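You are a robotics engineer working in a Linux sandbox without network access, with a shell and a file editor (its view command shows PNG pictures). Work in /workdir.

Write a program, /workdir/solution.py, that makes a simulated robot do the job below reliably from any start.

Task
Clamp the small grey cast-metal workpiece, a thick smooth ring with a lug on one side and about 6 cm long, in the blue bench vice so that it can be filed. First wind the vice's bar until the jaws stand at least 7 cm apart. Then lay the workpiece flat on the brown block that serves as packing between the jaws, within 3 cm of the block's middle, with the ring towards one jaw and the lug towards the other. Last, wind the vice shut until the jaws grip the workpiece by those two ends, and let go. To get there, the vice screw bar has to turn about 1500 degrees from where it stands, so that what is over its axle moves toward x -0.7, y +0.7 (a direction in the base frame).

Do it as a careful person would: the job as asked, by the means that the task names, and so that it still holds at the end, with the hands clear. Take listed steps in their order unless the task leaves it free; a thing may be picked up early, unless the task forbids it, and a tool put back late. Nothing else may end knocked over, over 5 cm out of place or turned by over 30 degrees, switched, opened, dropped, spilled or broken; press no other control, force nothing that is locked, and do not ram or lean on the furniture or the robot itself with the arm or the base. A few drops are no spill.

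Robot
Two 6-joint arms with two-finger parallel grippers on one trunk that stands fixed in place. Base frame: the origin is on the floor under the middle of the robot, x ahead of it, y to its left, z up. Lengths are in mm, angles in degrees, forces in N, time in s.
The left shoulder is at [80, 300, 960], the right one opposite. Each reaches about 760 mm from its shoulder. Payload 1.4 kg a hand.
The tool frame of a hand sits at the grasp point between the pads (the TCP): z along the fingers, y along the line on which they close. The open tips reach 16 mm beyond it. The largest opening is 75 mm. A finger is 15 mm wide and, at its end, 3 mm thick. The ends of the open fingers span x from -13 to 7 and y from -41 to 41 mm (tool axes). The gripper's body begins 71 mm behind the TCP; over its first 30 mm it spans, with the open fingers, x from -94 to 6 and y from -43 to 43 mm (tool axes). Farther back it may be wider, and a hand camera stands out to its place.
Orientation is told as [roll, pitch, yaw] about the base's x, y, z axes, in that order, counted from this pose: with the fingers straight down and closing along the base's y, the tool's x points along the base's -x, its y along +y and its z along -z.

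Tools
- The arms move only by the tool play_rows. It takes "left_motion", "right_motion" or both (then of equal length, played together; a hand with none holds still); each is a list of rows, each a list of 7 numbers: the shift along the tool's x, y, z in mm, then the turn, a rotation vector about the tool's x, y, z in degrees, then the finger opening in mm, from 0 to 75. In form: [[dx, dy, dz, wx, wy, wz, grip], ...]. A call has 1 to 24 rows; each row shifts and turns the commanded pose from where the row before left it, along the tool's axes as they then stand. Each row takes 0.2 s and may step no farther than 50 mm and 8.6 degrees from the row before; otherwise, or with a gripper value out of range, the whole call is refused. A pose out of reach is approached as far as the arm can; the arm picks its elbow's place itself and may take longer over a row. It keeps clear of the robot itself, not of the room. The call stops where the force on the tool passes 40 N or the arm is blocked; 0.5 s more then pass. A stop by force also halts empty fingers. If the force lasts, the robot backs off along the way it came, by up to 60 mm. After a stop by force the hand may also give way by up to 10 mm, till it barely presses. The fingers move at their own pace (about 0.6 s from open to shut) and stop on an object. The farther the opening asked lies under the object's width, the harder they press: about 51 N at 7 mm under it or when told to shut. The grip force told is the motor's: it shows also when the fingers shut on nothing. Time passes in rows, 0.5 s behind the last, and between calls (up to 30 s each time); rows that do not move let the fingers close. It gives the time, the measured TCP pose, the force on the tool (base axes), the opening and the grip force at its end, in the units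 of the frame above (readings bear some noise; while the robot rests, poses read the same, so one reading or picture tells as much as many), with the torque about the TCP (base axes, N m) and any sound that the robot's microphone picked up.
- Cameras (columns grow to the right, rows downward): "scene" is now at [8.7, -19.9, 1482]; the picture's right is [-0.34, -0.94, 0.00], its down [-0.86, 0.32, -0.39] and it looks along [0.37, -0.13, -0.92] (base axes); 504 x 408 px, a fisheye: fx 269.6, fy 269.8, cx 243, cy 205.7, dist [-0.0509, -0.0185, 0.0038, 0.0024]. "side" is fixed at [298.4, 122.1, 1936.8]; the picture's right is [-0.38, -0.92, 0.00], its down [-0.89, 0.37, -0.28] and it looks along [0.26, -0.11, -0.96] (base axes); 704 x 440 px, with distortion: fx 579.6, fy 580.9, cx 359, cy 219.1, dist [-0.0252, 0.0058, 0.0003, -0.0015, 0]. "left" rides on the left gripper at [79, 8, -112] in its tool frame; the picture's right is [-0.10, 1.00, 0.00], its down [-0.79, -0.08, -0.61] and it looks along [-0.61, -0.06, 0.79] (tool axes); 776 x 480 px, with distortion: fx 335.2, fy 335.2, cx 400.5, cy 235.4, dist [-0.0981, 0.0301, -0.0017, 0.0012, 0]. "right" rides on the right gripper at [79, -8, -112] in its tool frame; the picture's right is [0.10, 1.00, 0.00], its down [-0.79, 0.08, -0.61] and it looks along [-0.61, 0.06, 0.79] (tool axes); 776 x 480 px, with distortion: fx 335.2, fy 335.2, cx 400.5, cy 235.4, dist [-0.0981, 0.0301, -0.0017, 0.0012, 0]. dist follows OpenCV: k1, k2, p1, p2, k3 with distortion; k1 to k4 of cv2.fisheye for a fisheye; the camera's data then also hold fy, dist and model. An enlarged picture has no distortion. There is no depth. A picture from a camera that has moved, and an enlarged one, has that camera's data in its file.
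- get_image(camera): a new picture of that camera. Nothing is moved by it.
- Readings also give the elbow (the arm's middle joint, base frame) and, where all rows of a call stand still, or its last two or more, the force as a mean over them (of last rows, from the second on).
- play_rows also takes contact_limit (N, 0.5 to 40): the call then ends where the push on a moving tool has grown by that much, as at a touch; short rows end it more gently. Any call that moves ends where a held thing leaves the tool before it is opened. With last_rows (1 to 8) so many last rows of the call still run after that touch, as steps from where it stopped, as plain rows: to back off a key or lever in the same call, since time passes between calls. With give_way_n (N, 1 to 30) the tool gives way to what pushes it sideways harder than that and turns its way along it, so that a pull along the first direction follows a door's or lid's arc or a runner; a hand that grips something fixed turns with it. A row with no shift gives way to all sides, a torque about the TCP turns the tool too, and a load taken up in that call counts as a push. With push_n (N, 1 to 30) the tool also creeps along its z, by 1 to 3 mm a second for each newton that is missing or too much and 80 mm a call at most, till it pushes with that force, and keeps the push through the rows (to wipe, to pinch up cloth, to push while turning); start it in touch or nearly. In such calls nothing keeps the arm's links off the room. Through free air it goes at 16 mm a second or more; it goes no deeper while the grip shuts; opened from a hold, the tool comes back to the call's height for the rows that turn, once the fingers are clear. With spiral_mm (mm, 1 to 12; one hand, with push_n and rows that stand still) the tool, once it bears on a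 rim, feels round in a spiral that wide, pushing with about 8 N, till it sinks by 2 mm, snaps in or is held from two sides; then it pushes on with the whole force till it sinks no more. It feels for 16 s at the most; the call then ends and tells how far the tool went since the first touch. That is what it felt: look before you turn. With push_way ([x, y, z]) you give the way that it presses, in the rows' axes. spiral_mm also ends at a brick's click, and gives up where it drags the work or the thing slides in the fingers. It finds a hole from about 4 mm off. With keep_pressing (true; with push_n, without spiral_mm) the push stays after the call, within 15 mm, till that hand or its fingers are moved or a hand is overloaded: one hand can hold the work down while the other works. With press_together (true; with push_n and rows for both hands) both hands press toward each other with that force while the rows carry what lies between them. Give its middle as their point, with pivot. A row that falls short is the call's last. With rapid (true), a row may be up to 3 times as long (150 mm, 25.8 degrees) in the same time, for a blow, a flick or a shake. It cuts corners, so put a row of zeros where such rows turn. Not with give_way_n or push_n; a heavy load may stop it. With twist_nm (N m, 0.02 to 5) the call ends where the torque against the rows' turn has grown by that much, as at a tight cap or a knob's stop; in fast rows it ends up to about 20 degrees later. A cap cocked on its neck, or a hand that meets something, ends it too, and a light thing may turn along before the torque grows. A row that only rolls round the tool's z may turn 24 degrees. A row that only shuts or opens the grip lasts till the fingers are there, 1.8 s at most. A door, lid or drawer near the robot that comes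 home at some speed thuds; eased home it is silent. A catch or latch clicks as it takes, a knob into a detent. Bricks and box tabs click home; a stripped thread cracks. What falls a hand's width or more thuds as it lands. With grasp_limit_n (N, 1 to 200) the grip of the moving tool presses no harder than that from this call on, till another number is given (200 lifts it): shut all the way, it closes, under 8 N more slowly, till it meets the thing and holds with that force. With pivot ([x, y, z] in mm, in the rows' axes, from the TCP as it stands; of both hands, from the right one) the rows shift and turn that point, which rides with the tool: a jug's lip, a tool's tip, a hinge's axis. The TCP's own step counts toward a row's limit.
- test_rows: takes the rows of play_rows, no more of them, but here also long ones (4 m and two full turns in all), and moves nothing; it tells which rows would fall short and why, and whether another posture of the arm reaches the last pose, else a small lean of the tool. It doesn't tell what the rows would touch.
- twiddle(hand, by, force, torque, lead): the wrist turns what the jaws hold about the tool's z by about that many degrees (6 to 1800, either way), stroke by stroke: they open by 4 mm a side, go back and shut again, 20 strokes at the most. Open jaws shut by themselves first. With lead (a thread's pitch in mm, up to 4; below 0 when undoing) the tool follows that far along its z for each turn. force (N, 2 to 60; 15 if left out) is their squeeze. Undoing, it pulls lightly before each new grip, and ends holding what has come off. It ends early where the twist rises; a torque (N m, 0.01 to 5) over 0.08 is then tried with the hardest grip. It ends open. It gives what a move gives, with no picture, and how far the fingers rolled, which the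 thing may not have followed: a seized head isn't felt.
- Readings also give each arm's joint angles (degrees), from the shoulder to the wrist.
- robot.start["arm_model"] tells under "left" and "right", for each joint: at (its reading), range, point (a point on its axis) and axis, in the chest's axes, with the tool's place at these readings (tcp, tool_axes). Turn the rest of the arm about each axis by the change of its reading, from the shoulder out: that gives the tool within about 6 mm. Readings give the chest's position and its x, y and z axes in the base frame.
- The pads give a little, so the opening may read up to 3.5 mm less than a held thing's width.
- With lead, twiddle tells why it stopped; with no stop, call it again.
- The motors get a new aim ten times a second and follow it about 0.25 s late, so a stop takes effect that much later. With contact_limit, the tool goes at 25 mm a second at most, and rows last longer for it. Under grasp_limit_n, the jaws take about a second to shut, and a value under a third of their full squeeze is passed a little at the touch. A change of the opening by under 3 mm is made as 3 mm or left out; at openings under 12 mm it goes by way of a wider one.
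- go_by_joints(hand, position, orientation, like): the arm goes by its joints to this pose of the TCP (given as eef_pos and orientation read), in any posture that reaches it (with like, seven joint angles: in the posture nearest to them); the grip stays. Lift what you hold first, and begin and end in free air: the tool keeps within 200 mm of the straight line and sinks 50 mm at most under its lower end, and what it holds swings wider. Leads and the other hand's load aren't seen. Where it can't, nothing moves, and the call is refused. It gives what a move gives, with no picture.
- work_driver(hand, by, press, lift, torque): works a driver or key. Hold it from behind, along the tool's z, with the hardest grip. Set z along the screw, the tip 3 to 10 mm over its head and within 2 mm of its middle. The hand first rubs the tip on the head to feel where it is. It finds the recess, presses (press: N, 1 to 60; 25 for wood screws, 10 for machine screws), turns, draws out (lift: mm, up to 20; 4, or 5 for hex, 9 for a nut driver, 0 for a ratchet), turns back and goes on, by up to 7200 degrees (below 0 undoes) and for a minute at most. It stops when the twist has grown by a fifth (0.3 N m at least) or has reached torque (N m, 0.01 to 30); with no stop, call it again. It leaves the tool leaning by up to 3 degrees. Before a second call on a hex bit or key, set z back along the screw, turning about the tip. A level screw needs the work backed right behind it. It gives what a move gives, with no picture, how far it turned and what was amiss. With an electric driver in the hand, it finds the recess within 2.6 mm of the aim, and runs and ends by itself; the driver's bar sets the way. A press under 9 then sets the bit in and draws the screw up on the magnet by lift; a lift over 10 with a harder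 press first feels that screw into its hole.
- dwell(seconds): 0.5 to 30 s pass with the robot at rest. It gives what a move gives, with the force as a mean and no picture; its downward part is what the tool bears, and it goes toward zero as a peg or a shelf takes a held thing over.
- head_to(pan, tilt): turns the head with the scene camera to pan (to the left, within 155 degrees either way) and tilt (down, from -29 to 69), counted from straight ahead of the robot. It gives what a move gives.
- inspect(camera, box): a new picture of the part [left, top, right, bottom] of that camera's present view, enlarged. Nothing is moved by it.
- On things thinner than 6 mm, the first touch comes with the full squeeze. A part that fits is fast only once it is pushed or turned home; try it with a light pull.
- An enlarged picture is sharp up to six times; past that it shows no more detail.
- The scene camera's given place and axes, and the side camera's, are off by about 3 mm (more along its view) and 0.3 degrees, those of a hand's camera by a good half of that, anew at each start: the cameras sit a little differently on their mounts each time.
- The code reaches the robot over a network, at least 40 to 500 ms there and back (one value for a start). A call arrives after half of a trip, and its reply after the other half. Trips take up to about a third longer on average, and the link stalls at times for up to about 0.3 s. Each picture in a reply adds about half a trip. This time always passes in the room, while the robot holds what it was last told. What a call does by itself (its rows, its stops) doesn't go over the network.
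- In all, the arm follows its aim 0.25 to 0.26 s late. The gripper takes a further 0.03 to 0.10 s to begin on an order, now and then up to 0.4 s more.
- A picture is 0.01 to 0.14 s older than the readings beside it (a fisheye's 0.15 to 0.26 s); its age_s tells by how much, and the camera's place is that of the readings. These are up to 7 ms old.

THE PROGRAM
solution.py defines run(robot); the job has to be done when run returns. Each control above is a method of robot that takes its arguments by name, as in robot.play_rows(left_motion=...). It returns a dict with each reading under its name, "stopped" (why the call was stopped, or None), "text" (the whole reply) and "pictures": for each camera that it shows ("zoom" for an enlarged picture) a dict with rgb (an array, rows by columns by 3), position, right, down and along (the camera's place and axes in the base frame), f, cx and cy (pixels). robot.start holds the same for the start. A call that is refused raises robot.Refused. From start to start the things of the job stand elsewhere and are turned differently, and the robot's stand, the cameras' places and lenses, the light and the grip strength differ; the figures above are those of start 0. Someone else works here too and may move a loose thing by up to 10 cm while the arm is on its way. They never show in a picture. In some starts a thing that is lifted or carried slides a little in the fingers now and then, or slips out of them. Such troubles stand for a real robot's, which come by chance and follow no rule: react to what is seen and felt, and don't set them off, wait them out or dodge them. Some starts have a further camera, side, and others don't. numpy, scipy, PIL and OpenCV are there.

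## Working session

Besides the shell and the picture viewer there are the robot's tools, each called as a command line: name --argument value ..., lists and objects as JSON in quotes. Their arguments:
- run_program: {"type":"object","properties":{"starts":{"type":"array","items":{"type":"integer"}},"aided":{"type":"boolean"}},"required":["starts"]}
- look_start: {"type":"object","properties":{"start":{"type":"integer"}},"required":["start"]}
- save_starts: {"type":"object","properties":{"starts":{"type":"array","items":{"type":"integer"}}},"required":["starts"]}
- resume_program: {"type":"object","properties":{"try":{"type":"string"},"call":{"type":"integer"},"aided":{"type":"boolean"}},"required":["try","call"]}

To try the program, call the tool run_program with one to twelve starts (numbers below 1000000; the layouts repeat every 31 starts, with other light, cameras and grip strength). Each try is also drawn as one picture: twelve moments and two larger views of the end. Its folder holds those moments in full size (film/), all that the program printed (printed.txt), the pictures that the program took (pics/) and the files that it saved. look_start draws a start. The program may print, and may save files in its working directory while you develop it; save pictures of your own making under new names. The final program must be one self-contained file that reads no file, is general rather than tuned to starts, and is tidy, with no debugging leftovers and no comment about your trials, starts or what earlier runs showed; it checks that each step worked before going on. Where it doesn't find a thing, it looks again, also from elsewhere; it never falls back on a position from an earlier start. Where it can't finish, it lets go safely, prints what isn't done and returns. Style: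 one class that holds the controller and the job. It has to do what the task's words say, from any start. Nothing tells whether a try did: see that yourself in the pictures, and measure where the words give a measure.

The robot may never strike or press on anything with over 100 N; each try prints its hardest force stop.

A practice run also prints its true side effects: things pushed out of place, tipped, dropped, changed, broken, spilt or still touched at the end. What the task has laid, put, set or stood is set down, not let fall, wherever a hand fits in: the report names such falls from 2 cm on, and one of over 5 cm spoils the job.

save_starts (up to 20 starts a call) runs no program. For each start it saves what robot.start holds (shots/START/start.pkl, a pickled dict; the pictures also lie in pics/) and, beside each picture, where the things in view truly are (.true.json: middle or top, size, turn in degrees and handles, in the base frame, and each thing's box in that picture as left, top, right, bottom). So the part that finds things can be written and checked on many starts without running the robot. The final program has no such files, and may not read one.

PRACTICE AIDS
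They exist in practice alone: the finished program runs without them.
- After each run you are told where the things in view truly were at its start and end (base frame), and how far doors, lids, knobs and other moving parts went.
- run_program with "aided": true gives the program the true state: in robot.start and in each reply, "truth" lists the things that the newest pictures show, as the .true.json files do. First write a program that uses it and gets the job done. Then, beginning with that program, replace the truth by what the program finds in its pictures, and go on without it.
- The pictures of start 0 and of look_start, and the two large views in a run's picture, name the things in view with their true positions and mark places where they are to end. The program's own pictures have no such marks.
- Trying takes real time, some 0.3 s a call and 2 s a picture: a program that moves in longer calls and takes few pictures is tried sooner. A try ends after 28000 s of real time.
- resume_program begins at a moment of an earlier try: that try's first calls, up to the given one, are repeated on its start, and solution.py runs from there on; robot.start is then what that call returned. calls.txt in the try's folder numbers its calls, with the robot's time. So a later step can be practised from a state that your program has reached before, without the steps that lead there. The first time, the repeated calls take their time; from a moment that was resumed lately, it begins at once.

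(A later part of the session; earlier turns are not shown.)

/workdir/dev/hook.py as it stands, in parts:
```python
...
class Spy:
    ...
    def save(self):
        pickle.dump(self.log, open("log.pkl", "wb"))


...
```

```bash
cd /workdir; sed -n 1,260p dev/core.py
```

```text
"""Clamp the cast ring in the bench vice: wind open, lay the ring on the block, wind shut.

Lengths are in mm and angles in degrees. Planning is done in the vice frame: its origin lies on
the bench top under the middle of the fixed jaw's face, x runs along the screw away from the bar,
and z is up. The workpiece frame lies under the middle of the ring, with x towards the lug.
"""
import heapq
import itertools
import re
from collections import namedtuple

import cv2
import numpy as np
from scipy.spatial import ConvexHull
from scipy.spatial.transform import Rotation

HANDS = ("left", "right")
OTHER = {"left": "right", "right": "left"}
MIRROR = {"left": -1.0, "right": 1.0}
UP = np.array([0.0, 0.0, 1.0])

# The arm. Joints: turn, shoulder, elbow, wrist pitch, wrist swing, roll (the same for both sides).
SHOULDER_OUT, UPPER_ARM, FOREARM, WRIST, ELBOW_STRAIGHT = 20.0, 264.0, 252.2, 74.0, 13.75
WRIST_TO_TCP = np.array([44.0, 0.0, 166.4])
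JOINT_LOW = np.array([-140.0, -88.0, ELBOW_STRAIGHT + 8, -88.0, -88.0, -118.0])
JOINT_HIGH = np.array([140.0, 118.0, 175.0, 88.0, 88.0, 118.0])
STIFFNESS = np.array([80.0, 80.0, 80.0, 10.0, 10.0, 10.0])  # N m per radian
PARKED = np.array([0.0, -30.0, 105.0, 70.0, 0.0, 0.0])
OPEN, AJAR = 75.0, 50.0
TIP_CORNER, PINCH_POINT = np.array([[6.5, 0.0, 16.0], [0.0, 0.0, 8.0]])

# The vice and the workpiece.
DEGREES_PER_MM = 60.0
AXLE_HEIGHT, BAR_OUT, BAR_HALF, BAR_RADIUS = 46.0, 74.5, 85.0, 4.7
BLOCK_FROM_JAW, BLOCK_TOP = 25.0, 92.0
BENCH_EDGE = -12.0
RING_RADIUS, HOLE_RADIUS, RING_HEIGHT = 17.0, 11.0, 18.0
EAR_END, LUG_END = -21.0, 41.0

# Pinching: the hand's headings and leans that are tried, and the fingertips' heights over the support.
AZIMUTHS = np.arange(0.0, 360.0, 10.0)
TILTS = np.array([10.0, 20.0, 30.0, 38.0, 45.0, 50.0, 55.0, 59.0, 63.0, 66.0, 69.0])
LIFTS, HIGH_LIFT = (4.0, 9.0), 14.0
CARRY, BLOCKED, CLUTTER_HEIGHT = 50.0, 9.0, 21.0
HOPELESS = 200.0  # a plan's cost that counts as no plan
MOST_STEPS, MOST_FAILURES = 30, 6  # in all, and in a row

# Dragging: how far short of the ring's middle the fingertips go into its hole, and how hard (N) they lean on its rim.
HOOK_SHORTS, HOOK_PRESS = (3.0, 5.5), 1.9

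# Winding: the place on the shut fingers that pushes the bar, its circle, and the stand before it.
CRANK_POINT, CRANK_RADIUS, CRANK_STANDOFF = np.array([-5.0, 0.0, 0.0]), 64.0, 45.0
CRANK_LEAD = 17.0
WIDE, GRIPPED = 77.0, 61.0  # the jaws' opening for loading, and with the workpiece clamped by its ends
MOST_TWIST = 0.42  # N m that the hand leans on the bar with, before it also trails
FINGER_AXIS = np.array([0.39, 0.0, 0.92])

Sighting = namedtuple("Sighting", "pose information ring lug")
Station = namedtuple("Station", "hand place azimuth tilt lift")


# ---------------------------------------------------------------------------------- geometry

def turn(vector):
    return Rotation.from_rotvec(np.array(vector, float), degrees=True).as_matrix()


def turn_about(axis, angle):
    return turn(np.multiply.outer(angle, np.eye(3)[axis]).reshape(-1, 3)).reshape(*np.shape(angle), 3, 3)


def rotation_vector(matrix):
    return Rotation.from_matrix(matrix).as_rotvec(degrees=True)


def frame(rotation=np.eye(3), position=(0.0, 0.0, 0.0)):
    """One pose matrix, or a stack of them."""
    stack = np.broadcast_shapes(np.shape(rotation)[:-2], np.shape(position)[:-1])
    pose = np.zeros((*stack, 4, 4))
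    pose[..., :3, :3], pose[..., :3, 3], pose[..., 3, 3] = rotation, position, 1.0
    return pose


def difference(pose, other):
    """The shift and the turn, in the common frame, that lead from the other pose to this one."""
    return np.concatenate([(pose - other)[:3, 3], rotation_vector(pose[:3, :3] @ other[:3, :3].T)])


def displaced(pose, six):
    return frame(turn(six[..., 3:]) @ pose[..., :3, :3], pose[..., :3, 3] + six[..., :3])


def lever_matrix(pose):
    """Takes a small move given in the pose's own frame to the same move in the outer frame."""
    rotation = pose[:3, :3]
    return np.block([[rotation, np.radians(np.cross(pose[:3, 3], rotation.T).T)], [np.zeros((3, 3)), rotation]])


def shift(vector):
    return frame(position=vector)


def small_move(six):
    return frame(turn(six[3:6]), six[:3])


def six_of(pose):
    return np.concatenate([pose[..., :3, 3], rotation_vector(pose[..., :3, :3])], axis=-1)


def inverse(pose):
    return np.linalg.inv(pose)


def apply(pose, points):
    return np.asarray(points, float) @ np.swapaxes(pose[..., :3, :3], -1, -2) + pose[..., None, :3, 3]


def unit(vectors):
    return vectors / (np.linalg.norm(vectors, axis=-1, keepdims=True) + 1e-12)


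def wrap(angle, period=360.0):
    return (angle + period / 2) % period - period / 2


def heading(vector):
    return np.degrees(np.arctan2(vector[..., 1], vector[..., 0]))


def direction(angle):
    angle = np.radians(angle)
    return np.stack([np.cos(angle), np.sin(angle), 0 * angle], axis=-1)


def flat_pose(x, y, z, yaw):
    return frame(turn_about(2, yaw), (x, y, z))


def hand_turn(azimuth, tilt, roll=0.0):
    """Fingers leaning by tilt from straight down towards azimuth, then rolled about themselves."""
    return turn_about(2, azimuth) @ turn_about(1, 180.0 - np.asarray(tilt)) @ turn_about(2, roll)


def straight(start, end, step=8.0):
    """Poses along a straight line, without the first."""
    way = difference(end, start)
    count = int(max(np.linalg.norm(way[:3]) / step, np.linalg.norm(way[3:]) / 4.0)) + 1
    return displaced(start, np.arange(1, count + 1)[:, None] / count * way)


def pinch_pose(place, azimuth, tilt, lift):
    """The tool about a ring that lies at this place, with the fingertips lift above what it lies on."""
    rotation = hand_turn(azimuth, tilt)
    height = lift - (rotation @ (TIP_CORNER - PINCH_POINT))[..., 2]
    return frame(rotation, place + np.multiply.outer(height, UP) - rotation @ PINCH_POINT)


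def hook_pose(place, azimuth, tilt, roll, short):
    """The shut fingertips in the hole of a ring at this place, and the slope of the edge that rests on its rim."""
    rotation, side = hand_turn(azimuth, tilt, roll), -np.sign(roll)[..., None] * np.eye(3)[1]
    rise = (rotation[..., 2, :] * unit(side / 3.0 - UP)).sum(-1)
    depth = np.clip(0.8 * rise * (HOLE_RADIUS - short), 0.0, None)
    tip = place - short[..., None] * direction(azimuth) + np.multiply.outer(RING_HEIGHT - depth, UP)
    return frame(rotation, tip - (rotation @ (TIP_CORNER + 3.0 * side)[..., None])[..., 0]), np.degrees(np.arcsin(rise))


def drawn_back(pose):
    """The offset from which the empty hand comes in to this pose."""
    return 30.0 * UP - 60.0 * pose[..., :3, 2]


# -------------------------------------------------------------------------------- kinematics

def arm_points(joints):
    """Elbow, wrist pitch axis and wrist centre, from the arm's mount."""
    outward = direction(joints[..., 0])
    point, points = SHOULDER_OUT * outward, []
    leans = np.cumsum(joints[..., 1:4], axis=-1) - [0.0, ELBOW_STRAIGHT, 0.0]
    for k, length in enumerate((UPPER_ARM, FOREARM, WRIST)):
        lean = np.radians(leans[..., k, None])
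        point = point + length * (np.sin(lean) * outward + np.cos(lean) * [0.0, 0.0, 1.0])
        points.append(point)
    return points


def forward(joints):
    """The tool's pose from the arm's mount."""
    rotation = (turn_about(2, joints[..., 0]) @ turn_about(1, joints[..., 1:4].sum(-1))
                @ turn_about(0, joints[..., 4]) @ turn_about(2, joints[..., 5]))
    return frame(rotation, arm_points(joints)[2] + rotation @ WRIST_TO_TCP)


def backward(pose):
    """Joints for a tool pose from the arm's mount; out of reach gives the arm at full stretch towards it."""
    wrist = pose[..., :3, 3] - pose[..., :3, :3] @ WRIST_TO_TCP
    azimuth = heading(wrist)
    rest = turn_about(2, -azimuth) @ pose[..., :3, :3]
    pitch = np.arctan2(rest[..., 0, 2], rest[..., 2, 2]) % (2 * np.pi)
    out = np.hypot(wrist[..., 0], wrist[..., 1]) - SHOULDER_OUT - WRIST * np.sin(pitch)
    up = wrist[..., 2] - WRIST * np.cos(pitch)
    bend = np.arccos(np.clip((out**2 + up**2 - UPPER_ARM**2 - FOREARM**2) / (2 * UPPER_ARM * FOREARM), -1, 1))
    bend = np.maximum(bend, np.radians(JOINT_LOW[2] - ELBOW_STRAIGHT))
    shoulder = np.arctan2(out, up) - np.arctan2(FOREARM * np.sin(bend), UPPER_ARM + FOREARM * np.cos(bend))
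    elbow = bend + np.radians(ELBOW_STRAIGHT)
    swing = -np.arcsin(np.clip(rest[..., 1, 2], -1, 1))
    roll = np.arctan2(rest[..., 1, 0], rest[..., 1, 1])
    return np.degrees(np.stack([np.radians(azimuth), shoulder, elbow, pitch - shoulder - elbow, swing, roll], -1))


def joint_room(joints):
    """How far the tightest joint is from its end; negative where the pose can't be taken."""
    return np.minimum(joints - JOINT_LOW, JOINT_HIGH - joints).min(-1)


# ------------------------------------------------------------------------------------ shapes

def corners(*spans):
    return np.array(list(itertools.product(*spans)), float)


def circle(radius, count):
    return radius * direction((np.arange(count) + 0.5) * 360.0 / count)


def extruded(profile, half_width):
    return np.array([(x, side * half_width, z) for x, z in profile for side in (-1, 1)], float)


def cylinder(radius, low, high, x=0.0, count=24):
    return np.vstack([circle(radius, count) + (x, 0.0, z) for z in (low, high)])


def solid(points, stuff, part, rounding=0.0):
    """A convex piece: the hull of the points, grown by the rounding."""
    hull = ConvexHull(points)
    faces = hull.equations
    edges = [(*np.delete(simplex, k), f, g)
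             for f, (simplex, neighbours) in enumerate(zip(hull.simplices, hull.neighbors))
             for k, g in enumerate(neighbours) if f < g and faces[f, :3] @ faces[g, :3] < 0.9999]
    planes = np.unique(faces.round(5), axis=0) - [0.0, 0.0, 0.0, rounding]
    return dict(points=points, faces=faces, planes=planes, edges=np.array(edges),
                stuff=stuff, part=part, rounding=rounding)


def placed(pieces, pose):
    back = inverse(pose)
    return [dict(piece, points=apply(pose, piece["points"]), faces=piece["faces"] @ back,
                 planes=piece["planes"] @ back) for piece in pieces]


def vice_halves():
    """The fixed half, and the moving half with the block that rides on it, as they stand with the jaws shut."""
    plate = corners((0, 8.2), (-70.5, 70.5), (99, 125))
    jaw = corners((10.7, 23.5), (-68.3, 68.3), (101.3, 123.8))
    rim = circle(18.5, 16)
    rim = rim + np.c_[np.where(rim[:, 0] > 0, 100.9, 13.1), np.sign(rim[:, 1]) * 63.8, np.zeros(16)]
    fixed = [solid(plate, "steel", "vice"), solid(jaw, "blue", "vice", 2.5),
             solid(corners((13.4, 112.7), (-37.2, 37.2), (5, 66.6)), "blue", "vice", 2.5),
             solid(extruded([(13.4, 64), (48, 64), (36.1, 123.6), (13.4, 123.6)], 37.2), "blue", "vice", 2.5),
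```

View /workdir/runs/027_start204/film.png

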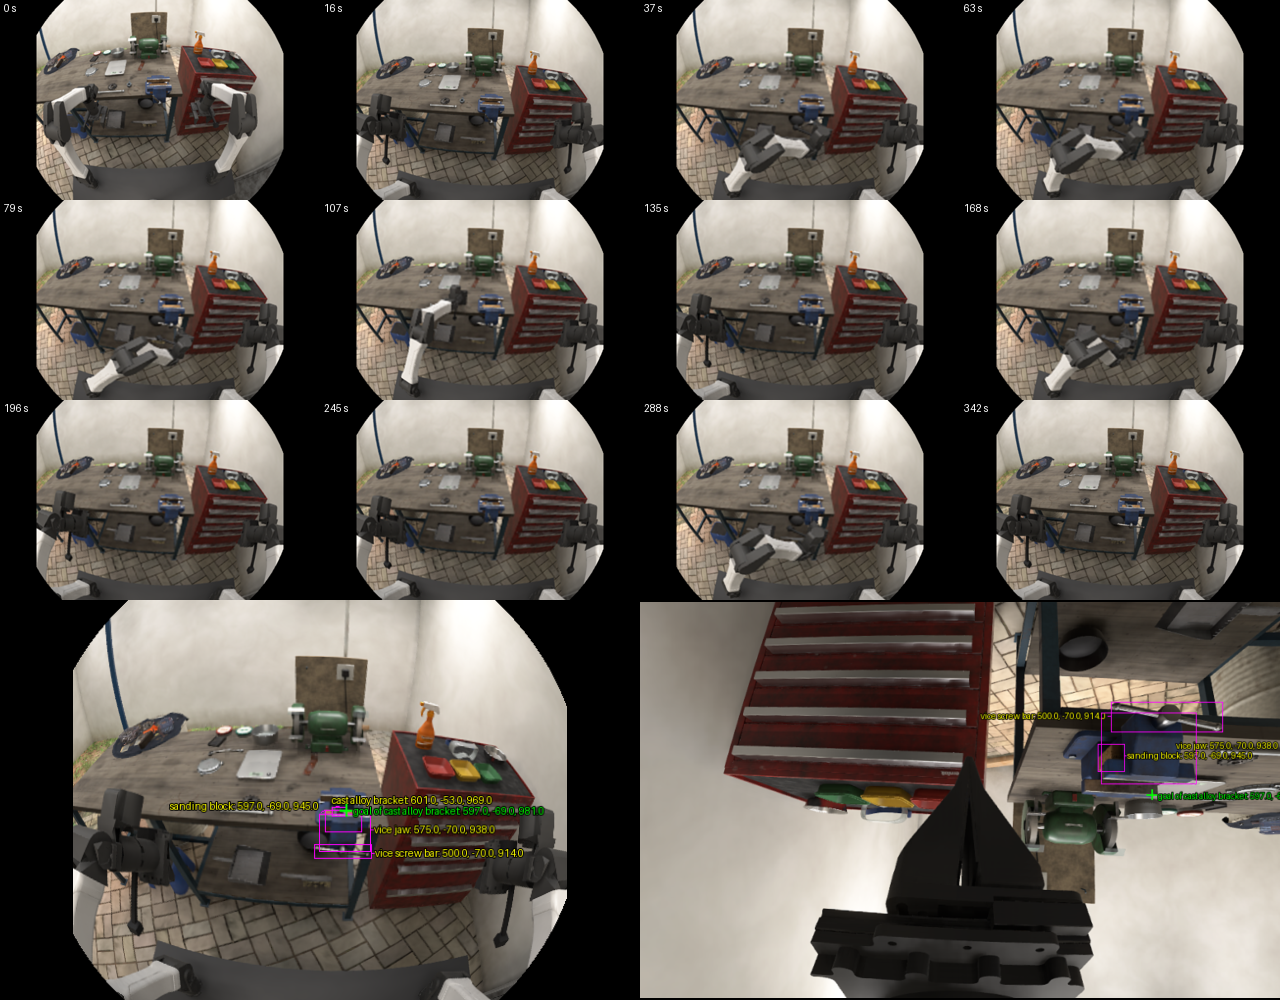

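```bash
cd /workdir; sed -n '/#80 /,/#158/p' runs/027_start204/trace.txt | cut -c1-220; cat runs/027_start204/printed.txt | head; ls runs/027_start204/pics | head -80
```

```text
#80 t=128 put_down: [-48.4, 14.6, 92. , 0.2, 0. ], true, None
#82 t=130 find_workpiece: [-47.8, 15.9, 92. , 9.8, 0. ], true, None
   hand fit: found 0.88 cam miss [ 1.1 -1.   3.2 -0.7 -0.4  0.3] tcp miss [ 0.6 -2.2 -0.6] sigma [1.3 2.5 1.2 0.6 0.3 0.3]
#85 t=139 sight_vice: left, [ -0.7, 0. , 0.2, -3.3, -1.1, 5.4, -16.2, 4.5, -1. ]
   hand fit: found 0.84 cam miss [-0.3  0.4 -2.2  0.3 -0.1 -0.1] tcp miss [-0.7  1.8 -0.1] sigma [1.2 1.9 0.8 0.4 0.3 0.3]
#87 t=142 sight_vice: left, [ -0.7, 0.1, 0.3, -3.4, -1.3, 5.3, -16.5, 4.9, -0.1]
#91 t=147 approach: [ 0.4, 0.2, -3.6, 0.3, 0.1, 0. ], push, [-1.2, 0.4, -0.2], true, None
#93 t=150 push_bar: by -73 ff -0.00 felt 0.02 finger 96 bar 255 gap 77.0 R 64 x 0.1, [None, None], [-0.4, -0.1, -0.3]
#94 t=151 push_bar: by -32 ff -0.00 felt -0.08 finger 83 bar 246 gap 76.8 R 63 x -1.6, [None, None], [-1.5, 0.2, 1.2]
#95 t=152 push_bar: by -32 ff -0.04 felt -0.16 finger 78 bar 241 gap 76.8 R 62 x -1.8, [None, None], [ 0. , -1.3, 2.3]
#96 t=155 push_bar: by -100 ff -0.10 felt -0.18 finger -18 bar 145 gap 75.2 R 55 x -2.6, [None, None], [ 4.2, -3.7, 0.5]
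#97 t=157 push_bar: by -100 ff -0.14 felt -0.17 finger -104 bar 59 gap 73.7 R 57 x 3.5, [None, None], [ 2.3, -1.4, -3.5]
#98 t=159 push_bar: by -100 ff -0.16 felt -0.19 finger -196 bar -33 gap 72.2 R 56 x -3.8, [None, None], [ 3.1, 4.1, -1.8]
#99 t=161 push_bar: by -100 ff -0.17 felt -0.15 finger -287 bar -124 gap 70.7 R 59 x -3.7, [None, None], [2.2, 1.2, 3. ]
#100 t=163 push_bar: by -100 ff -0.16 felt -0.13 finger -389 bar -226 gap 69.0 R 61 x -3.1, [None, None], [ 3. , -3. , 1.1]
#101 t=165 push_bar: by -100 ff -0.15 felt -0.18 finger -472 bar -309 gap 67.6 R 56 x 1.9, [None, None], [ 2.7, -0.4, -3.5]
#102 t=168 push_bar: by -100 ff -0.16 felt -0.18 finger -567 bar -404 gap 66.0 R 59 x -3.4, [None, None], [ 3.1, 3.8, -0.9]
#103 t=170 push_bar: by -100 ff -0.17 felt -0.19 finger -654 bar -491 gap 64.6 R 57 x -3.3, [None, None], [ 1.9, -0.1, 3.6]
#104 t=171 push_bar: by -32 ff -0.18 felt -0.18 finger -677 bar -514 gap 64.2 R 54 x -4.3, [None, None], [ 4. , -2. , 2.8]
#105 t=172 push_bar: by -32 ff -0.18 felt -0.18 finger -707 bar -544 gap 63.7 R 56 x -4.2, [None, None], [ 3.8, -2.6, 2.8]
#106 t=174 push_bar: by -32 ff -0.18 felt -0.14 finger -739 bar -576 gap 63.1 R 67 x -2.1, [None, None], [ 2.4, -2.5, 0.8]
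#107 t=175 push_bar: by -32 ff -0.16 felt -0.15 finger -771 bar -608 gap 62.6 R 67 x -2.2, [None, None], [ 2.1, -2.2, -1. ]
#108 t=176 push_bar: by -32 ff -0.15 felt -0.13 finger -803 bar -640 gap 62.1 R 64 x -1.7, [None, None], [ 1.9, -1.3, -1.9]
#109 t=178 push_bar: by -32 ff -0.14 felt -0.19 finger -823 bar -660 gap 61.7 R 61 x 0.9, [None, None], [ 2.3, -0.7, -3.4]
#110 t=179 push_bar: by -32 ff -0.17 felt -0.19 finger -842 bar -679 gap 61.4 R 57 x 1.1, [None, None], [ 2.4, 0.5, -3.7]
#111 t=180 push_bar: by -32 ff -0.18 felt -0.16 finger -868 bar -705 gap 61.0 R 56 x 0.9, [None, None], [ 2.6, 1.4, -3.4]
#112 t=182 push_bar: by -32 ff -0.17 felt -0.31 finger -882 bar -719 gap 60.8 R 54 x -1.1, [None, None], [ 0.1, 5.2, -2.2]
#113 t=183 push_bar: by -32 ff -0.24 felt -0.45 finger -893 bar -730 gap 60.6 R 53 x -3.0, [None, None], [-0.6, 8.3, -1.1]
#114 t=185 push_bar: by -32 ff -0.34 felt -0.58 finger -904 bar -741 gap 60.4 R 55 x -3.3, [None, None], [-0.3, 10.4, 0. ]
#115 t=186 push_bar: by -32 ff -0.42 felt -0.74 finger -913 bar -750 gap 60.2 R 55 x -5.1, [None, None], [-0.6, 13.3, 2. ]
#116 t=188 push_bar: by 0 ff 0.00 felt -0.08 finger -908 bar -750 gap 60.2 R 58 x -3.5, [None, None], [ 1. , 1.5, -0.4]
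#117 t=189 push_bar: by 34 ff 0.00 felt -0.02 finger -871 bar -750 gap 60.2 R 57 x -0.7, [None, None], [ 1.2, 0. , -0.8]
#121 t=197 measure_vice: 60.5, 153.0, [None, None]
   hand fit: found 0.91 cam miss [ 0.3  1.2 -0.1  0.4 -0.3  0.1] tcp miss [ 0.1 -0.3 -0.5] sigma [1.4 2.2 0.9 0.5 0.3 0.4]
#124 t=204 sight_vice: left, [ -0.7, 0.1, 0.3, -3.3, -1.6, 5.4, -16.7, 4.5, -0.2]
   hand fit: found 0.94 cam miss [-0.2 -0.2  1.3 -0.3  0.2  0.1] tcp miss [-0.1 -1.1  0.1] sigma [1.5 2.4 1.1 0.6 0.4 0.3]
#126 t=206 sight_vice: left, [ -0.7, 0.2, 0.3, -3.5, -1.2, 5.4, -16.6, 4.3, -0.1]
#129 t=210 approach: [-0.9, 0.8, -1.7, -0. , -0. , 0.1], push, [ 2.7, -0.5, -0.9], true, None
#131 t=213 push_bar: by -73 ff -0.00 felt 0.01 finger -6 bar 153 gap 60.5 R 69 x -0.3, [None, None], [ 0.7, 0.1, -0.5]
#132 t=215 push_bar: by -32 ff -0.00 felt -0.21 finger -24 bar 139 gap 60.2 R 68 x 0.5, [None, None], [ 4. , -2.7, -1.6]
#133 t=216 push_bar: by -32 ff -0.11 felt -0.47 finger -34 bar 129 gap 60.1 R 67 x -0.5, [None, None], [ 7.6, -6.2, -3.4]
#134 t=218 push_bar: by -32 ff -0.29 felt -0.61 finger -47 bar 116 gap 59.9 R 66 x -1.0, [None, None], [ 8.4, -7.6, -5.4]
#135 t=219 push_bar: by -32 ff -0.42 felt -0.62 finger -63 bar 100 gap 59.6 R 63 x -0.2, [None, None], [ 7.9, -7.4, -7.2]
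#136 t=221 push_bar: by -32 ff -0.42 felt -0.49 finger -82 bar 81 gap 59.3 R 61 x 1.6, [None, None], [ 5.2, -4.1, -7.4]
#137 t=222 push_bar: by -32 ff -0.42 felt -0.49 finger -100 bar 63 gap 59.0 R 59 x 2.1, [None, None], [ 4.8, -1.4, -8.7]
#138 t=224 push_bar: by -32 ff -0.42 felt -0.43 finger -120 bar 43 gap 58.6 R 55 x 2.4, [None, None], [ 4.8, 0.8, -8.5]
#139 t=225 push_bar: by -32 ff -0.42 felt -0.15 finger -170 bar -7 gap 57.8 R 72 x 0.8, [None, None], [ 5.4, 1.2, -5.4]
#140 t=227 push_bar: by -32 ff -0.29 felt -0.11 finger -207 bar -44 gap 57.2 R 69 x 0.8, [None, None], [ 5.1, 2.8, -1.8]
#141 t=228 push_bar: by -32 ff -0.20 felt -0.10 finger -241 bar -78 gap 56.6 R 62 x -0.2, [None, None], [3.7, 2.1, 0.6]
#142 t=229 push_bar: by -32 ff -0.15 felt -0.10 finger -273 bar -110 gap 56.1 R 59 x -0.9, [None, None], [1.3, 1.8, 1.8]
#143 t=231 push_bar: by -32 ff -0.12 felt -0.17 finger -287 bar -124 gap 55.9 R 58 x -2.9, [None, None], [0.1, 0.7, 3.2]
#144 t=232 push_bar: by -32 ff -0.15 felt -0.17 finger -305 bar -142 gap 55.6 R 58 x -1.9, [None, None], [ 1.8, -1.2, 2.8]
#145 t=234 push_bar: by -32 ff -0.16 felt -0.17 finger -331 bar -168 gap 55.1 R 55 x -3.6, [None, None], [ 3.5, -2.2, 2.5]
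#146 t=234 push_bar: by -7 ff -0.17 felt -0.16 finger -333 bar -170 gap 55.1 R 55 x -3.0, [None, None], [ 2.6, -1.8, 2.8]
#147 t=236 push_bar: by 0 ff 0.00 felt -0.04 finger -331 bar -170 gap 55.1 R 56 x -1.2, [None, None], [ 0. , -0.1, 1.1]
#148 t=237 push_bar: by 35 ff 0.00 felt -0.00 finger -300 bar -170 gap 55.1 R 65 x -1.6, [None, None], [ 2.4, -0.5, -0.2]
#151 t=243 measure_vice: 54.9, 15.0, [None, None]
   hand fit: found 0.91 cam miss [-1.  -1.9  0.1 -0.5  0.3 -0.2] tcp miss [0.3 0.7 0. ] sigma [1.5 2.2 1.3 0.6 0.4 0.3]
#154 t=249 sight_vice: left, [ -0.7, 0.2, 0.4, -3.6, -1.1, 5.3, -16.3, 4.4, -0.2]
   hand fit: found 0.87 cam miss [ 2.9  0.6 -0.   0.4 -0.5 -0.5] tcp miss [ 0.6 -0.5  2.1] sigma [1.8 2.5 1.1 0.6 0.3 0.4]
#156 t=252 sight_vice: left, [ -0.7, 0. , 0.4, -3.2, -1.3, 5.3, -16. , 4. , 0.4]
#158 t=255 approach: [ 0.6, 0.2, 0. , -0.2, -0.1, 0.2], push, [ 0.7, -0.4, -0.4], true, None
Trouble while laying the workpiece on the block: the workpiece or its place on the block is out of reach
Trouble while laying the workpiece on the block: the workpiece or its place on the block is out of reach
Trouble while laying the workpiece on the block: the workpiece or its place on the block is out of reach
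Trouble while laying the workpiece on the block: the workpiece or its place on the block is out of reach
Trouble while laying the workpiece on the block: the workpiece or its place on the block is out of reach
Trouble while laying the workpiece on the block: the workpiece or its place on the block is out of reach
Not done: laying the workpiece on the block, and what comes after it.

000_left.json
000_left.png
000_right.json
000_right.png
000_scene.json
000_scene.png
000_side.json
000_side.png
010_scene.json
010_scene.png
011_zoom.json
011_zoom.png
013_scene.json
013_scene.png
014_zoom.json
014_zoom.png
019_left.json
019_left.png
021_left.json
021_left.png
074_zoom.json
074_zoom.png
075_zoom.json
075_zoom.png
076_zoom.json
076_zoom.png
079_left.json
079_left.png
090_left.json
090_left.png
100_zoom.json
100_zoom.png
104_left.json
104_left.png
106_left.json
106_left.png
147_zoom.json
147_zoom.png
150_left.json
150_left.png
152_left.json
152_left.png
180_zoom.json
180_zoom.png
184_left.json
184_left.png
186_left.json
186_left.png
214_zoom.json
214_zoom.png
215_zoom.json
215_zoom.png
216_zoom.json
216_zoom.png
217_zoom.json
217_zoom.png
219_zoom.json
219_zoom.png
220_zoom.json
220_zoom.png
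221_zoom.json
221_zoom.png
222_zoom.json
222_zoom.png
223_zoom.json
223_zoom.png
224_zoom.json
224_zoom.png
225_zoom.json
225_zoom.png
227_zoom.json
227_zoom.png
228_zoom.json
228_zoom.png
229_zoom.json
229_zoom.png
230_zoom.json
230_zoom.png
231_zoom.json
231_zoom.png
```

```bash
cd /workdir; for r in runs/027_*; do echo $r; grep "find_workpiece\|measure_vice\|Trouble\|put_down" $r/trace.txt | cut -c1-120; done
```

```text
runs/027_start200
#45 t=64 measure_vice: 76.9, 78.0, [None, None]
#46 t=64 find_workpiece: [140.5, 160.7, 0. , 125.2, 0. ], true, None
#62 t=90 put_down: [ 63.8, 160.9, 0. , 150. , 0. ], true, None
#64 t=93 find_workpiece: [ 63.8, 160.6, 0. , 152.7, 0. ], true, None
#81 t=120 put_down: [ -28.4, -0. , 92. , -180. , 0. ], true, None
#83 t=123 find_workpiece: [-28.6, -2.1, 92. , 179.4, 0. ], true, None
#115 t=170 measure_vice: 60.8, 24.0, [None, None]
#134 t=194 measure_vice: 60.8, 22.5, [None, None]
runs/027_start201
#45 t=77 measure_vice: 76.8, 90.0, [None, None]
#46 t=77 find_workpiece: [ 176.5, 137.7, 0. , -129.3, 0. ], true, None
#63 t=108 put_down: [ -29.5, 0.4, 92. , -179.9, 0. ], true, None
#65 t=111 find_workpiece: [-24.4, -1.5, 92. , 178.1, 0. ], true, None
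#97 t=166 measure_vice: 60.8, 22.5, [None, None]
#115 t=194 measure_vice: 60.8, 22.5, [None, None]
runs/027_start202
#46 t=81 measure_vice: 76.6, 78.0, [None, None]
#47 t=81 find_workpiece: [117.9, 232.7, 0. , 92.4, 0. ], true, None
#69 t=121 find_workpiece: [ 44.4, 183. , 0. , 95.1, 0. ], true, None
#87 t=154 put_down: [ 60.6, 171.8, 0. , 160.2, 0. ], true, None
#89 t=157 find_workpiece: [ 57.9, 168.8, 0. , 164.2, 0. ], true, None
#107 t=192 put_down: [-28.5, -0.1, 92. , 180. , 0. ], true, None
#109 t=195 find_workpiece: [-30.3, -5.1, 92. , 170.8, 0. ], true, None
#143 t=256 measure_vice: 61.5, 54.0, [None, None]
#162 t=286 measure_vice: 61.4, 52.5, [None, None]
runs/027_start203
#66 t=84 measure_vice: 76.5, 78.0, [None, None]
#67 t=84 find_workpiece: [192.5, 127.1, 0. , 128.4, 0. ], true, None
#82 t=113 find_workpiece: [137. , 249.2, 0. , 128.1, 0. ], true, None
#101 t=140 put_down: [ 42.7, 181. , 0. , 179.6, 0. ], true, None
#103 t=142 find_workpiece: [ 42. , 179.3, 0. , 177.8, 0. ], true, None
#123 t=172 put_down: [ -28.8, 14.5, 92. , -180. , 0. ], true, None
#125 t=175 find_workpiece: [-28.7, 7.3, 92. , 174.6, 0. ], true, None
#162 t=229 measure_vice: 60.3, 24.0, [None, None]
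#182 t=256 measure_vice: 60.3, 22.5, [None, None]
runs/027_start204
#60 t=94 measure_vice: 77.0, 75.0, [None, None]
#61 t=94 find_workpiece: [ 92.4, 200.7, -0. , 1.7, 0. ], true, None
#80 t=128 put_down: [-48.4, 14.6, 92. , 0.2, 0. ], true, None
#82 t=130 find_workpiece: [-47.8, 15.9, 92. , 9.8, 0. ], true, None
#121 t=197 measure_vice: 60.5, 153.0, [None, None]
#151 t=243 measure_vice: 54.9, 15.0, [None, None]
#181 t=298 measure_vice: 76.8, 81.0, [None, None]
#182 t=298 find_workpiece: [-56.7, 11.1, 92. , 35.5, 0. ], true, None
Trouble while laying the workpiece on the block: the workpiece or its place on the block is out of reach
#184 t=298 measure_vice: 76.8, 81.0, [None, None]
#185 t=298 find_workpiece: [-56.6, 11.1, 92. , 35.8, 0. ], true, None
Trouble while laying the workpiece on the block: the workpiece or its place on the block is out of reach
#187 t=298 measure_vice: 77.0, 81.0, [None, None]
#188 t=298 find_workpiece: [-56.6, 11.1, 92. , 35.7, 0. ], true, None
Trouble while laying the workpiece on the block: the workpiece or its place on the block is out of reach
#190 t=298 measure_vice: 76.8, 81.0, [None, None]
#191 t=298 find_workpiece: [-56.6, 11.1, 92. , 35.8, 0. ], true, None
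Trouble while laying the workpiece on the block: the workpiece or its place on the block is out of reach
#193 t=298 measure_vice: 76.9, 81.0, [None, None]
#194 t=298 find_workpiece: [-56.7, 11.1, 92. , 35.6, 0. ], true, None
Trouble while laying the workpiece on the block: the workpiece or its place on the block is out of reach
#196 t=298 measure_vice: 76.9, 81.0, [None, None]
#197 t=298 find_workpiece: [-56.7, 11.1, 92. , 35.7, 0. ], true, None
Trouble while laying the workpiece on the block: the workpiece or its place on the block is out of reach
runs/027_start205
#44 t=74 measure_vice: 77.4, 94.5, [None, None]
#45 t=74 find_workpiece: [206.6, 164.5, 0. , 161.3, 0. ], true, None
#62 t=103 put_down: [-27.3, 0.4, 92. , 180. , 0. ], true, None
#64 t=106 find_workpiece: [ -26.4, 1.1, 92. , -174.7, 0. ], true, None
#96 t=157 measure_vice: 61.1, 25.5, [None, None]
#113 t=183 measure_vice: 61.1, 22.5, [None, None]
runs/027_start206
#45 t=78 measure_vice: 77.6, 82.5, [None, None]
#46 t=78 find_workpiece: [ 39.8, 130.4, 0. , -115.9, 0. ], true, None
#61 t=111 find_workpiece: [ 26. , 164.9, 0. , -117.7, 0. ], true, None
#82 t=149 put_down: [-28.7, -14.9, 92. , 179.8, 0. ], true, None
#84 t=152 find_workpiece: [-28.7, -15.6, 92. , 176.3, 0. ], true, None
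#116 t=208 measure_vice: 61.4, 24.0, [None, None]
#133 t=236 measure_vice: 61.5, 24.0, [None, None]
runs/027_start207
#45 t=65 measure_vice: 76.6, 78.0, [None, None]
#46 t=65 find_workpiece: [ 171.9, 220.3, 0. , -101.8, 0. ], true, None
#67 t=98 find_workpiece: [ 55. , 209.9, 0. , -99.9, 0. ], true, None
#86 t=127 put_down: [ 37.5, 188.1, 0. , -0. , 0. ], true, None
#89 t=132 find_workpiece: [ 34.1, 183.8, 0. , 0.3, 0. ], true, None
#110 t=163 put_down: [-47.9, 0.1, 92. , 0. , 0. ], true, None
#112 t=166 find_workpiece: [-48.5, -2. , 92. , 0.1, 0. ], true, None
#149 t=217 measure_vice: 60.9, 22.5, [None, None]
#167 t=239 measure_vice: 60.8, 21.0, [None, None]
runs/027_start252
#52 t=73 measure_vice: 76.0, 75.0, [None, None]
#53 t=73 find_workpiece: [ 216.6, 163.3, 0. , -133.3, 0. ], true, None
#68 t=103 find_workpiece: [ 63. , 193.8, 0. , -132.9, 0. ], true, None
#84 t=129 put_down: [-28.2, -1.4, 92. , 179.9, 0. ], true, None
#86 t=132 find_workpiece: [-26.1, -2.8, 92. , 178.1, 0. ], true, None
#123 t=186 measure_vice: 60.3, 24.0, [None, None]
#142 t=212 measure_vice: 60.2, 22.5, [None, None]
runs/027_start253
#66 t=86 measure_vice: 76.4, 75.0, [None, None]
#67 t=86 find_workpiece: [ 176.5, 209.2, 0. , -118.2, 0. ], true, None
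#85 t=114 find_workpiece: [ 158.5, 209.4, 0. , -117.5, 0. ], true, None
#101 t=143 find_workpiece: [ 34.3, 205.2, 0. , -116.6, 0. ], true, None
#121 t=172 put_down: [-28.8, 13.5, 92. , 179.8, 0. ], true, None
#123 t=175 find_workpiece: [ -27.3, 13. , 92. , -179.7, 0. ], true, None
#158 t=228 measure_vice: 60.7, 24.0, [None, None]
#178 t=256 measure_vice: 60.7, 22.5, [None, None]
runs/027_start284
#76 t=109 measure_vice: 76.8, 76.5, [None, None]
#77 t=109 find_workpiece: [ 176.5, 209.4, 0. , -118.1, 0. ], true, None
#95 t=140 find_workpiece: [ 159.3, 200.8, 0. , -116.4, 0. ], true, None
#112 t=174 find_workpiece: [ 35.6, 207.1, 0. , -115.6, 0. ], true, None
#130 t=205 find_workpiece: [ 33.2, 192.5, 0. , -114.6, 0. ], true, None
#150 t=238 put_down: [-28.7, 14.4, 92. , 180. , 0. ], true, None
#152 t=241 find_workpiece: [-24.6, 19.1, 92. , 172.7, 0. ], true, None
#187 t=303 measure_vice: 60.9, 24.0, [None, None]
#205 t=333 measure_vice: 60.8, 22.5, [None, None]
runs/027_start315
#98 t=112 measure_vice: 76.5, 73.5, [None, None]
#99 t=112 find_workpiece: [ 176.6, 209.4, 0. , -118.2, 0. ], true, None
#116 t=138 find_workpiece: [ 159.2, 200.9, 0. , -116.2, 0. ], true, None
#132 t=168 find_workpiece: [ 38.2, 204.2, -0. , -115.4, 0. ], true, None
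#150 t=195 find_workpiece: [ 33. , 189.8, 0. , -112.6, 0. ], true, None
#167 t=222 put_down: [-28.7, 12.5, 92. , 179.8, 0. ], true, None
#169 t=225 find_workpiece: [-25.3, 7.4, 92. , 171.5, 0. ], true, None
#204 t=279 measure_vice: 61.2, 43.5, [None, None]
#226 t=309 measure_vice: 60.8, 28.5, [None, None]
#246 t=338 measure_vice: 60.6, 24.0, [None, None]
```

```bash
cd /workdir; sed -n 260,345p dev/core.py; cat dev/hook.py | head -120; cat dev/resume.py
```

```text
             solid(extruded([(13.4, 64), (48, 64), (36.1, 123.6), (13.4, 123.6)], 37.2), "blue", "vice", 2.5),
             solid(np.vstack([rim + (0, 0, 2.5), rim + (0, 0, 11.5)]), "blue", "vice", 2.5)]
    hub = cylinder(14.5, 56, 85, count=16)[:, ::-1] + (0, 0, AXLE_HEIGHT)
    lower = extruded([(11.1, 33.5), (53.4, 33.5), (53.4, 69.2), (39.7, 95.7), (11.1, 95.7)], 34.7)
    upper = extruded([(11.1, 90.7), (39.7, 95.7), (32.3, 123.2), (11.1, 123.2)], 34.7)
    moving = [solid(points * (-1, 1, 1), stuff, "jaw", rounding) for points, stuff, rounding in (
        (plate, "steel", 0.0), (jaw, "blue", 2.5), (lower, "blue", 2.5), (upper, "blue", 2.5),
        (hub, "steel", 0.0), (corners((-90, 12), (-17, 17), (30, 62)), "steel", 0.0))]
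    block = corners(BLOCK_FROM_JAW + np.array([-28, 28]), (-52, 52), (65, BLOCK_TOP - 3))
    return fixed, moving + [solid(block, "cork", "block", 3.0)]


FIXED_HALF, MOVING_HALF = vice_halves()
BAR = [solid(corners((-0.1, 0.1), (-0.1, 0.1), (5 - BAR_HALF, BAR_HALF - 5)), "steel", "bar", BAR_RADIUS)]
BENCH = [solid(corners((BENCH_EDGE, 900), (-190, 1500), (-900, 0)), "wood", "bench")]
WORKPIECE = [solid(cylinder(RING_RADIUS - 0.6, 0.6, RING_HEIGHT - 0.8), "cast", "ring", 0.7),
             solid(corners((15, 31), (-4.5, 4.5), (0.6, 7.4)), "cast", "lug", 0.6),
             solid(cylinder(5.5, 0.6, 11.6, x=35.0, count=12), "cast", "lug", 0.6),
             solid(corners((EAR_END + 0.6, -15), (-5, 5), (1, 17)), "cast", "ears", 0.6)]
WORKPIECE_POINTS = np.vstack([piece["points"] for piece in WORKPIECE])
WORKPIECE_BALLS = np.array([(0, 0, 9, 20), (25, 0, 4, 7), (35, 0, 6, 8)], float)


def spoke(angle):
    """The direction of the bar at this angle, which counts from upright towards +y, the way that opens."""
    return direction(90.0 - angle)[..., (2, 0, 1)]


def hub_at(gap):
    return np.array([-gap - BAR_OUT, 0.0, AXLE_HEIGHT])


def vice_pieces(gap, bar=None):
    pieces = FIXED_HALF + placed(MOVING_HALF, shift((-gap, 0.0, 0.0)))
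    return pieces if bar is None else pieces + placed(BAR, frame(turn_about(0, -bar), hub_at(gap)))


def distance_to(pieces, points):
    """Distance of each point from the nearest piece: negative inside, on the safe side at corners."""
    columns = np.ascontiguousarray(points.reshape(-1, 3).T, np.float32)
    nearest = np.full(columns.shape[1], 1e3, np.float32)
    for piece in pieces:
        planes = piece["planes"].astype(np.float32)
        np.minimum(nearest, (planes[:, :3] @ columns + planes[:, 3:]).max(0), out=nearest)
    return nearest.reshape(points.shape[:-1])


def finger_section(z):
    """Back edge (tool x) and thickness of a finger at this tool z."""
    return np.interp(-z, (-16, -4, 16, 31, 44), (-5, -15, -32, -55, -93)), 3.0 + (16.0 - z) / 3.0


def carriage(opening, side):
    return corners((-94, -35), side * (opening / 2 + np.array([0, 42])), (-52, -75))


def hand_balls(hand, opening):
    """The hand as balls in the tool frame: x, y, z, radius. The fingertips may come nearer to things than the rest."""
    balls = []
    for z in (16, 10, 4, -4, -12, -21, -31, -44, -56):
        back, thickness = finger_section(z)
        for x in np.linspace(back, 6.5, 2 + int(-back / 18)):
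            balls += [(x, side * (opening / 2 + y), z, np.interp(z, (-40, 10), (0, -3)))
                      for side in (-1, 1) for y in (0, thickness)]
    body = [corners((-94, -60, -27, 7), (-43, -14, 14, 43), (-62, -88)), carriage(opening, 1), carriage(opening, -1)]
    balls += [(*point, 0) for point in np.vstack(body)]
    balls += [(-44, 0, -105, 32), (-44, 0, -135, 32), (-44, 0, -166, 48), (-88, 0, -100, 18)]
    balls += [(x, 0, -128, 7) for x in (5, 25, 45, 62)] + [(85.5, -8 * MIRROR[hand], -120.5, 13)]
    return np.array(balls, float)


def hand_hulls(opening):
    """Point sets whose hulls cover the fingers and the gripper's body, in the tool frame."""
    hulls = [corners((-95, 8), (-44, 44), (-92, -56)), carriage(opening, 1), carriage(opening, -1)]
    for side, levels in itertools.product((-1, 1), ((16, -16), (-16, -31), (-31, -44, -66))):
        hulls.append(np.vstack([corners((finger_section(z)[0], 7),
                                        side * (opening / 2 + np.array([0, finger_section(z)[1]])), (z,))
                                for z in levels]))
    return hulls


# ------------------------------------------------------------------------------------ vision

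def camera_pose(picture):
    left, _, right = np.linalg.svd(np.array([picture["right"], picture["down"], picture["along"]]).T)
    return frame(left @ right, picture["position"])


# ---- development only
import pickle, time, traceback
np.set_printoptions(precision=1, suppress=True, linewidth=200)


class Spy:
    def __init__(self, robot):
        self.robot, self.start, self.Refused = robot, robot.start, robot.Refused
        self.log, self.truth, self.job, self.n = [], {}, None, 0
        self.note(robot.start)

    def note(self, reply):
        for thing in reply.get("truth") or []:
            self.truth[thing["name"]] = thing

    def __getattr__(self, name):
        def call(**kwargs):
            reply = getattr(self.robot, name)(**kwargs)
            self.n += 1
            self.note(reply)
            state = {k: pickle.loads(pickle.dumps(v)) for k, v in vars(self.job).items() if k not in ("robot", "scene", "reading", "stations", "taken_from", "clutter")} if self.job else {}
            if self.job:
                state["reading"] = {k: v for k, v in self.job.reading.items() if k != "pictures"}
            self.log.append(dict(n=self.n, name=name, kwargs=kwargs, reply=reply, state=state))
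            if reply.get("stopped"):
                print(f"  #{self.n} STOP", reply["stopped"])
            return reply
        return call

    def save(self):
        pickle.dump(self.log, open("log.pkl", "wb"))


def traced(name, show):
    plain = getattr(ViceJob, name)
    def method(self, *args, **kwargs):
        began = time.process_time()
        result = plain(self, *args, **kwargs)
        text = str(show(self, result, *args)).replace("np.float64", "").replace("array", "").replace("(", "").replace(")", "").replace("'", "")
        print(f"#{self.robot.n} t={self.reading.get('time_s', 0):.0f} {name}:", " ".join(text.split()))
        return result
    setattr(ViceJob, name, method)


def true_now(job):
    return [job.robot.truth.get(name, {}).get("now") for name in ("vice screw bar", "vice jaw")]


plain_fit_hand_camera = fit_hand_camera
def fit_hand_camera(view, camera, spread, pieces):
    result = plain_fit_hand_camera(view, camera, spread, pieces)
    tcp = np.array([[-8.0, 67.0, 137.0]])
    print("   hand fit: found %.2f" % result[2], "cam miss", six_of(inverse(camera) @ result[0]), "tcp miss", (apply(result[0], tcp) - apply(camera, tcp))[0],
          "sigma", np.sqrt(np.diag(np.linalg.inv(result[1] + 1e-6 * np.eye(6)))))
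    return result


traced("find_vice", lambda j, r: (six_of(j.vice), round(j.gap, 1), j.bar))
traced("measure_vice", lambda j, r: (round(j.gap, 1), j.bar, true_now(j)))
traced("sight_vice", lambda j, r, hand, *a: (hand, j.error[hand]))
traced("plan_crank", lambda j, r: (r[0], r[1][:, 2].round(2) * 10, r[1][:, 0].round(2) * 10))


def crank_line(j, r, by, twist):
    hand = j.crank[0]
    spot = apply(j.tool(hand), [CRANK_POINT])[0] - hub_at(j.gap)
    return "by %.0f ff %.2f felt %.2f finger %.0f bar %.0f gap %.1f R %.0f x %.1f" % (by, twist, r, j.finger, j.bar, j.gap, np.hypot(*spot[1:]), spot[0]), true_now(j), j.push(hand)


traced("push_bar", crank_line)


def true_vice(j):
    b = j.robot.truth["vice screw bar"]
    a = -np.array(b["axis"])
    return flat_pose(*(np.array(b["pivot"]) + (58 + b["now"] / 60) * a)[:2], 868, heading(a))


def true_piece(j):
    """x, y, z, yaw in the true vice frame, and the height"""
    t = j.robot.truth.get("cast alloy bracket")
    if t is None or "vice screw bar" not in j.robot.truth:
        return None
    pose = inverse(true_vice(j)) @ flat_pose(*t["centre"][:2], t["foot_top_z"][0], t["yaw"] + 180) @ shift((-10, 0, 0))
    return np.array([*pose[:3, 3], heading(pose[:3, 0]), t["foot_top_z"][1] - t["foot_top_z"][0], t["tilt"]])


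def four(pose):
    return np.array([*pose[:3, 3], heading(pose[:3, 0]), np.degrees(np.arccos(np.clip(pose[2, 2], -1, 1)))])


def station_text(st):
    return "%s %s az%.0f t%.0f l%.0f" % (st.hand[0], st.place, wrap(st.azimuth), st.tilt, st.lift)


traced("find_workpiece", lambda j, r: (four(j.piece), "true", true_piece(j)))
traced("sight_workpiece", lambda j, r, hand: (four(r), "true", true_piece(j), j.error[hand]))
traced("approach", lambda j, r, hand, pose, *a: (difference(j.tool(hand), pose), "push", j.push(hand), "true", true_piece(j)))
traced("plan_move", lambda j, r: (np.round(r[3]), station_text(r[0]), station_text(r[1]), r[2]))
traced("pick_up", lambda j, r, st: (j.reading[st.hand + "_finger_gap"], four(j.tool(st.hand) @ j.held[st.hand]), "true", true_piece(j)))
traced("put_down", lambda j, r, st, yaw: (four(j.piece), "true", true_piece(j)))


plain_track = track_workpiece
def track_workpiece(view, camera, pose, *args):
    seen = plain_track(view, camera, pose, *args)
    print("   track: ring %.2f lug %.2f" % (seen.ring, seen.lug), difference(seen.pose, pose))
    return seen
traced("drag", lambda j, r, hand, pose, way: (hand, "tilt %.0f roll %.0f" % (np.degrees(np.arccos(-pose[2, 2])), np.degrees(np.arctan2(abs(pose[2, 1]), abs(pose[2, 0])))), way[-1], four(j.piece), "true", true_piece(j)))


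def restored(robot, folder, n):
    log = pickle.load(open(f"/workdir/runs/{folder}/log.pkl", "rb"))
    first = pickle.load(open(f"/workdir/shots/0/start.pkl", "rb"))
    spy = Spy(robot)
    spy.start = first
    j = ViceJob(spy)
    vars(j).update(log[n]["state"])
    for e in log[:n]:
        spy.note(e["reply"])
        if e["name"] == "get_image" and e["kwargs"]["camera"] == "scene":
            j.scene = view_of(e["reply"]["pictures"]["scene"])
    j.reading = [e["reply"] for e in log[:n] if "left_joint angles" in e["reply"]][-1]
    spy.job, spy.n = j, n
    return j


def report(j, hand, tag):
    j.robot.get_image(camera=hand)
    T = j.tool(hand)
    print(tag, "tip", apply(T, [TIP_CORNER])[0], "aim z %.0f" % apply(j.tool(hand, j.aim[hand] + j.error[hand][:6]), [TIP_CORNER])[0][2],
          "true", true_piece(j), "room %.1f" % j.clearance(hand, j.joints(hand), 0.0, BENCH))
```

```bash
cd /workdir; python3 -c "
from PIL import Image
import glob
d='runs/027_start204/pics/'
ims=[Image.open(d+n+'.png').convert('RGB') for n in ('090_left','100_zoom','147_zoom','180_zoom','215_zoom')]
print([i.size for i in ims])
W=Image.new('RGB',(1600,1000))
W.paste(ims[0],(0,0))
W.paste(ims[1].resize((500,500)),(800,0))
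for k,i in enumerate(ims[2:]): W.paste(i.resize((500,500)),(520*k,500))
W.save('v/s204.png')"
```

```text
[(776, 480), (504, 504), (504, 504), (504, 504), (504, 504)]
```

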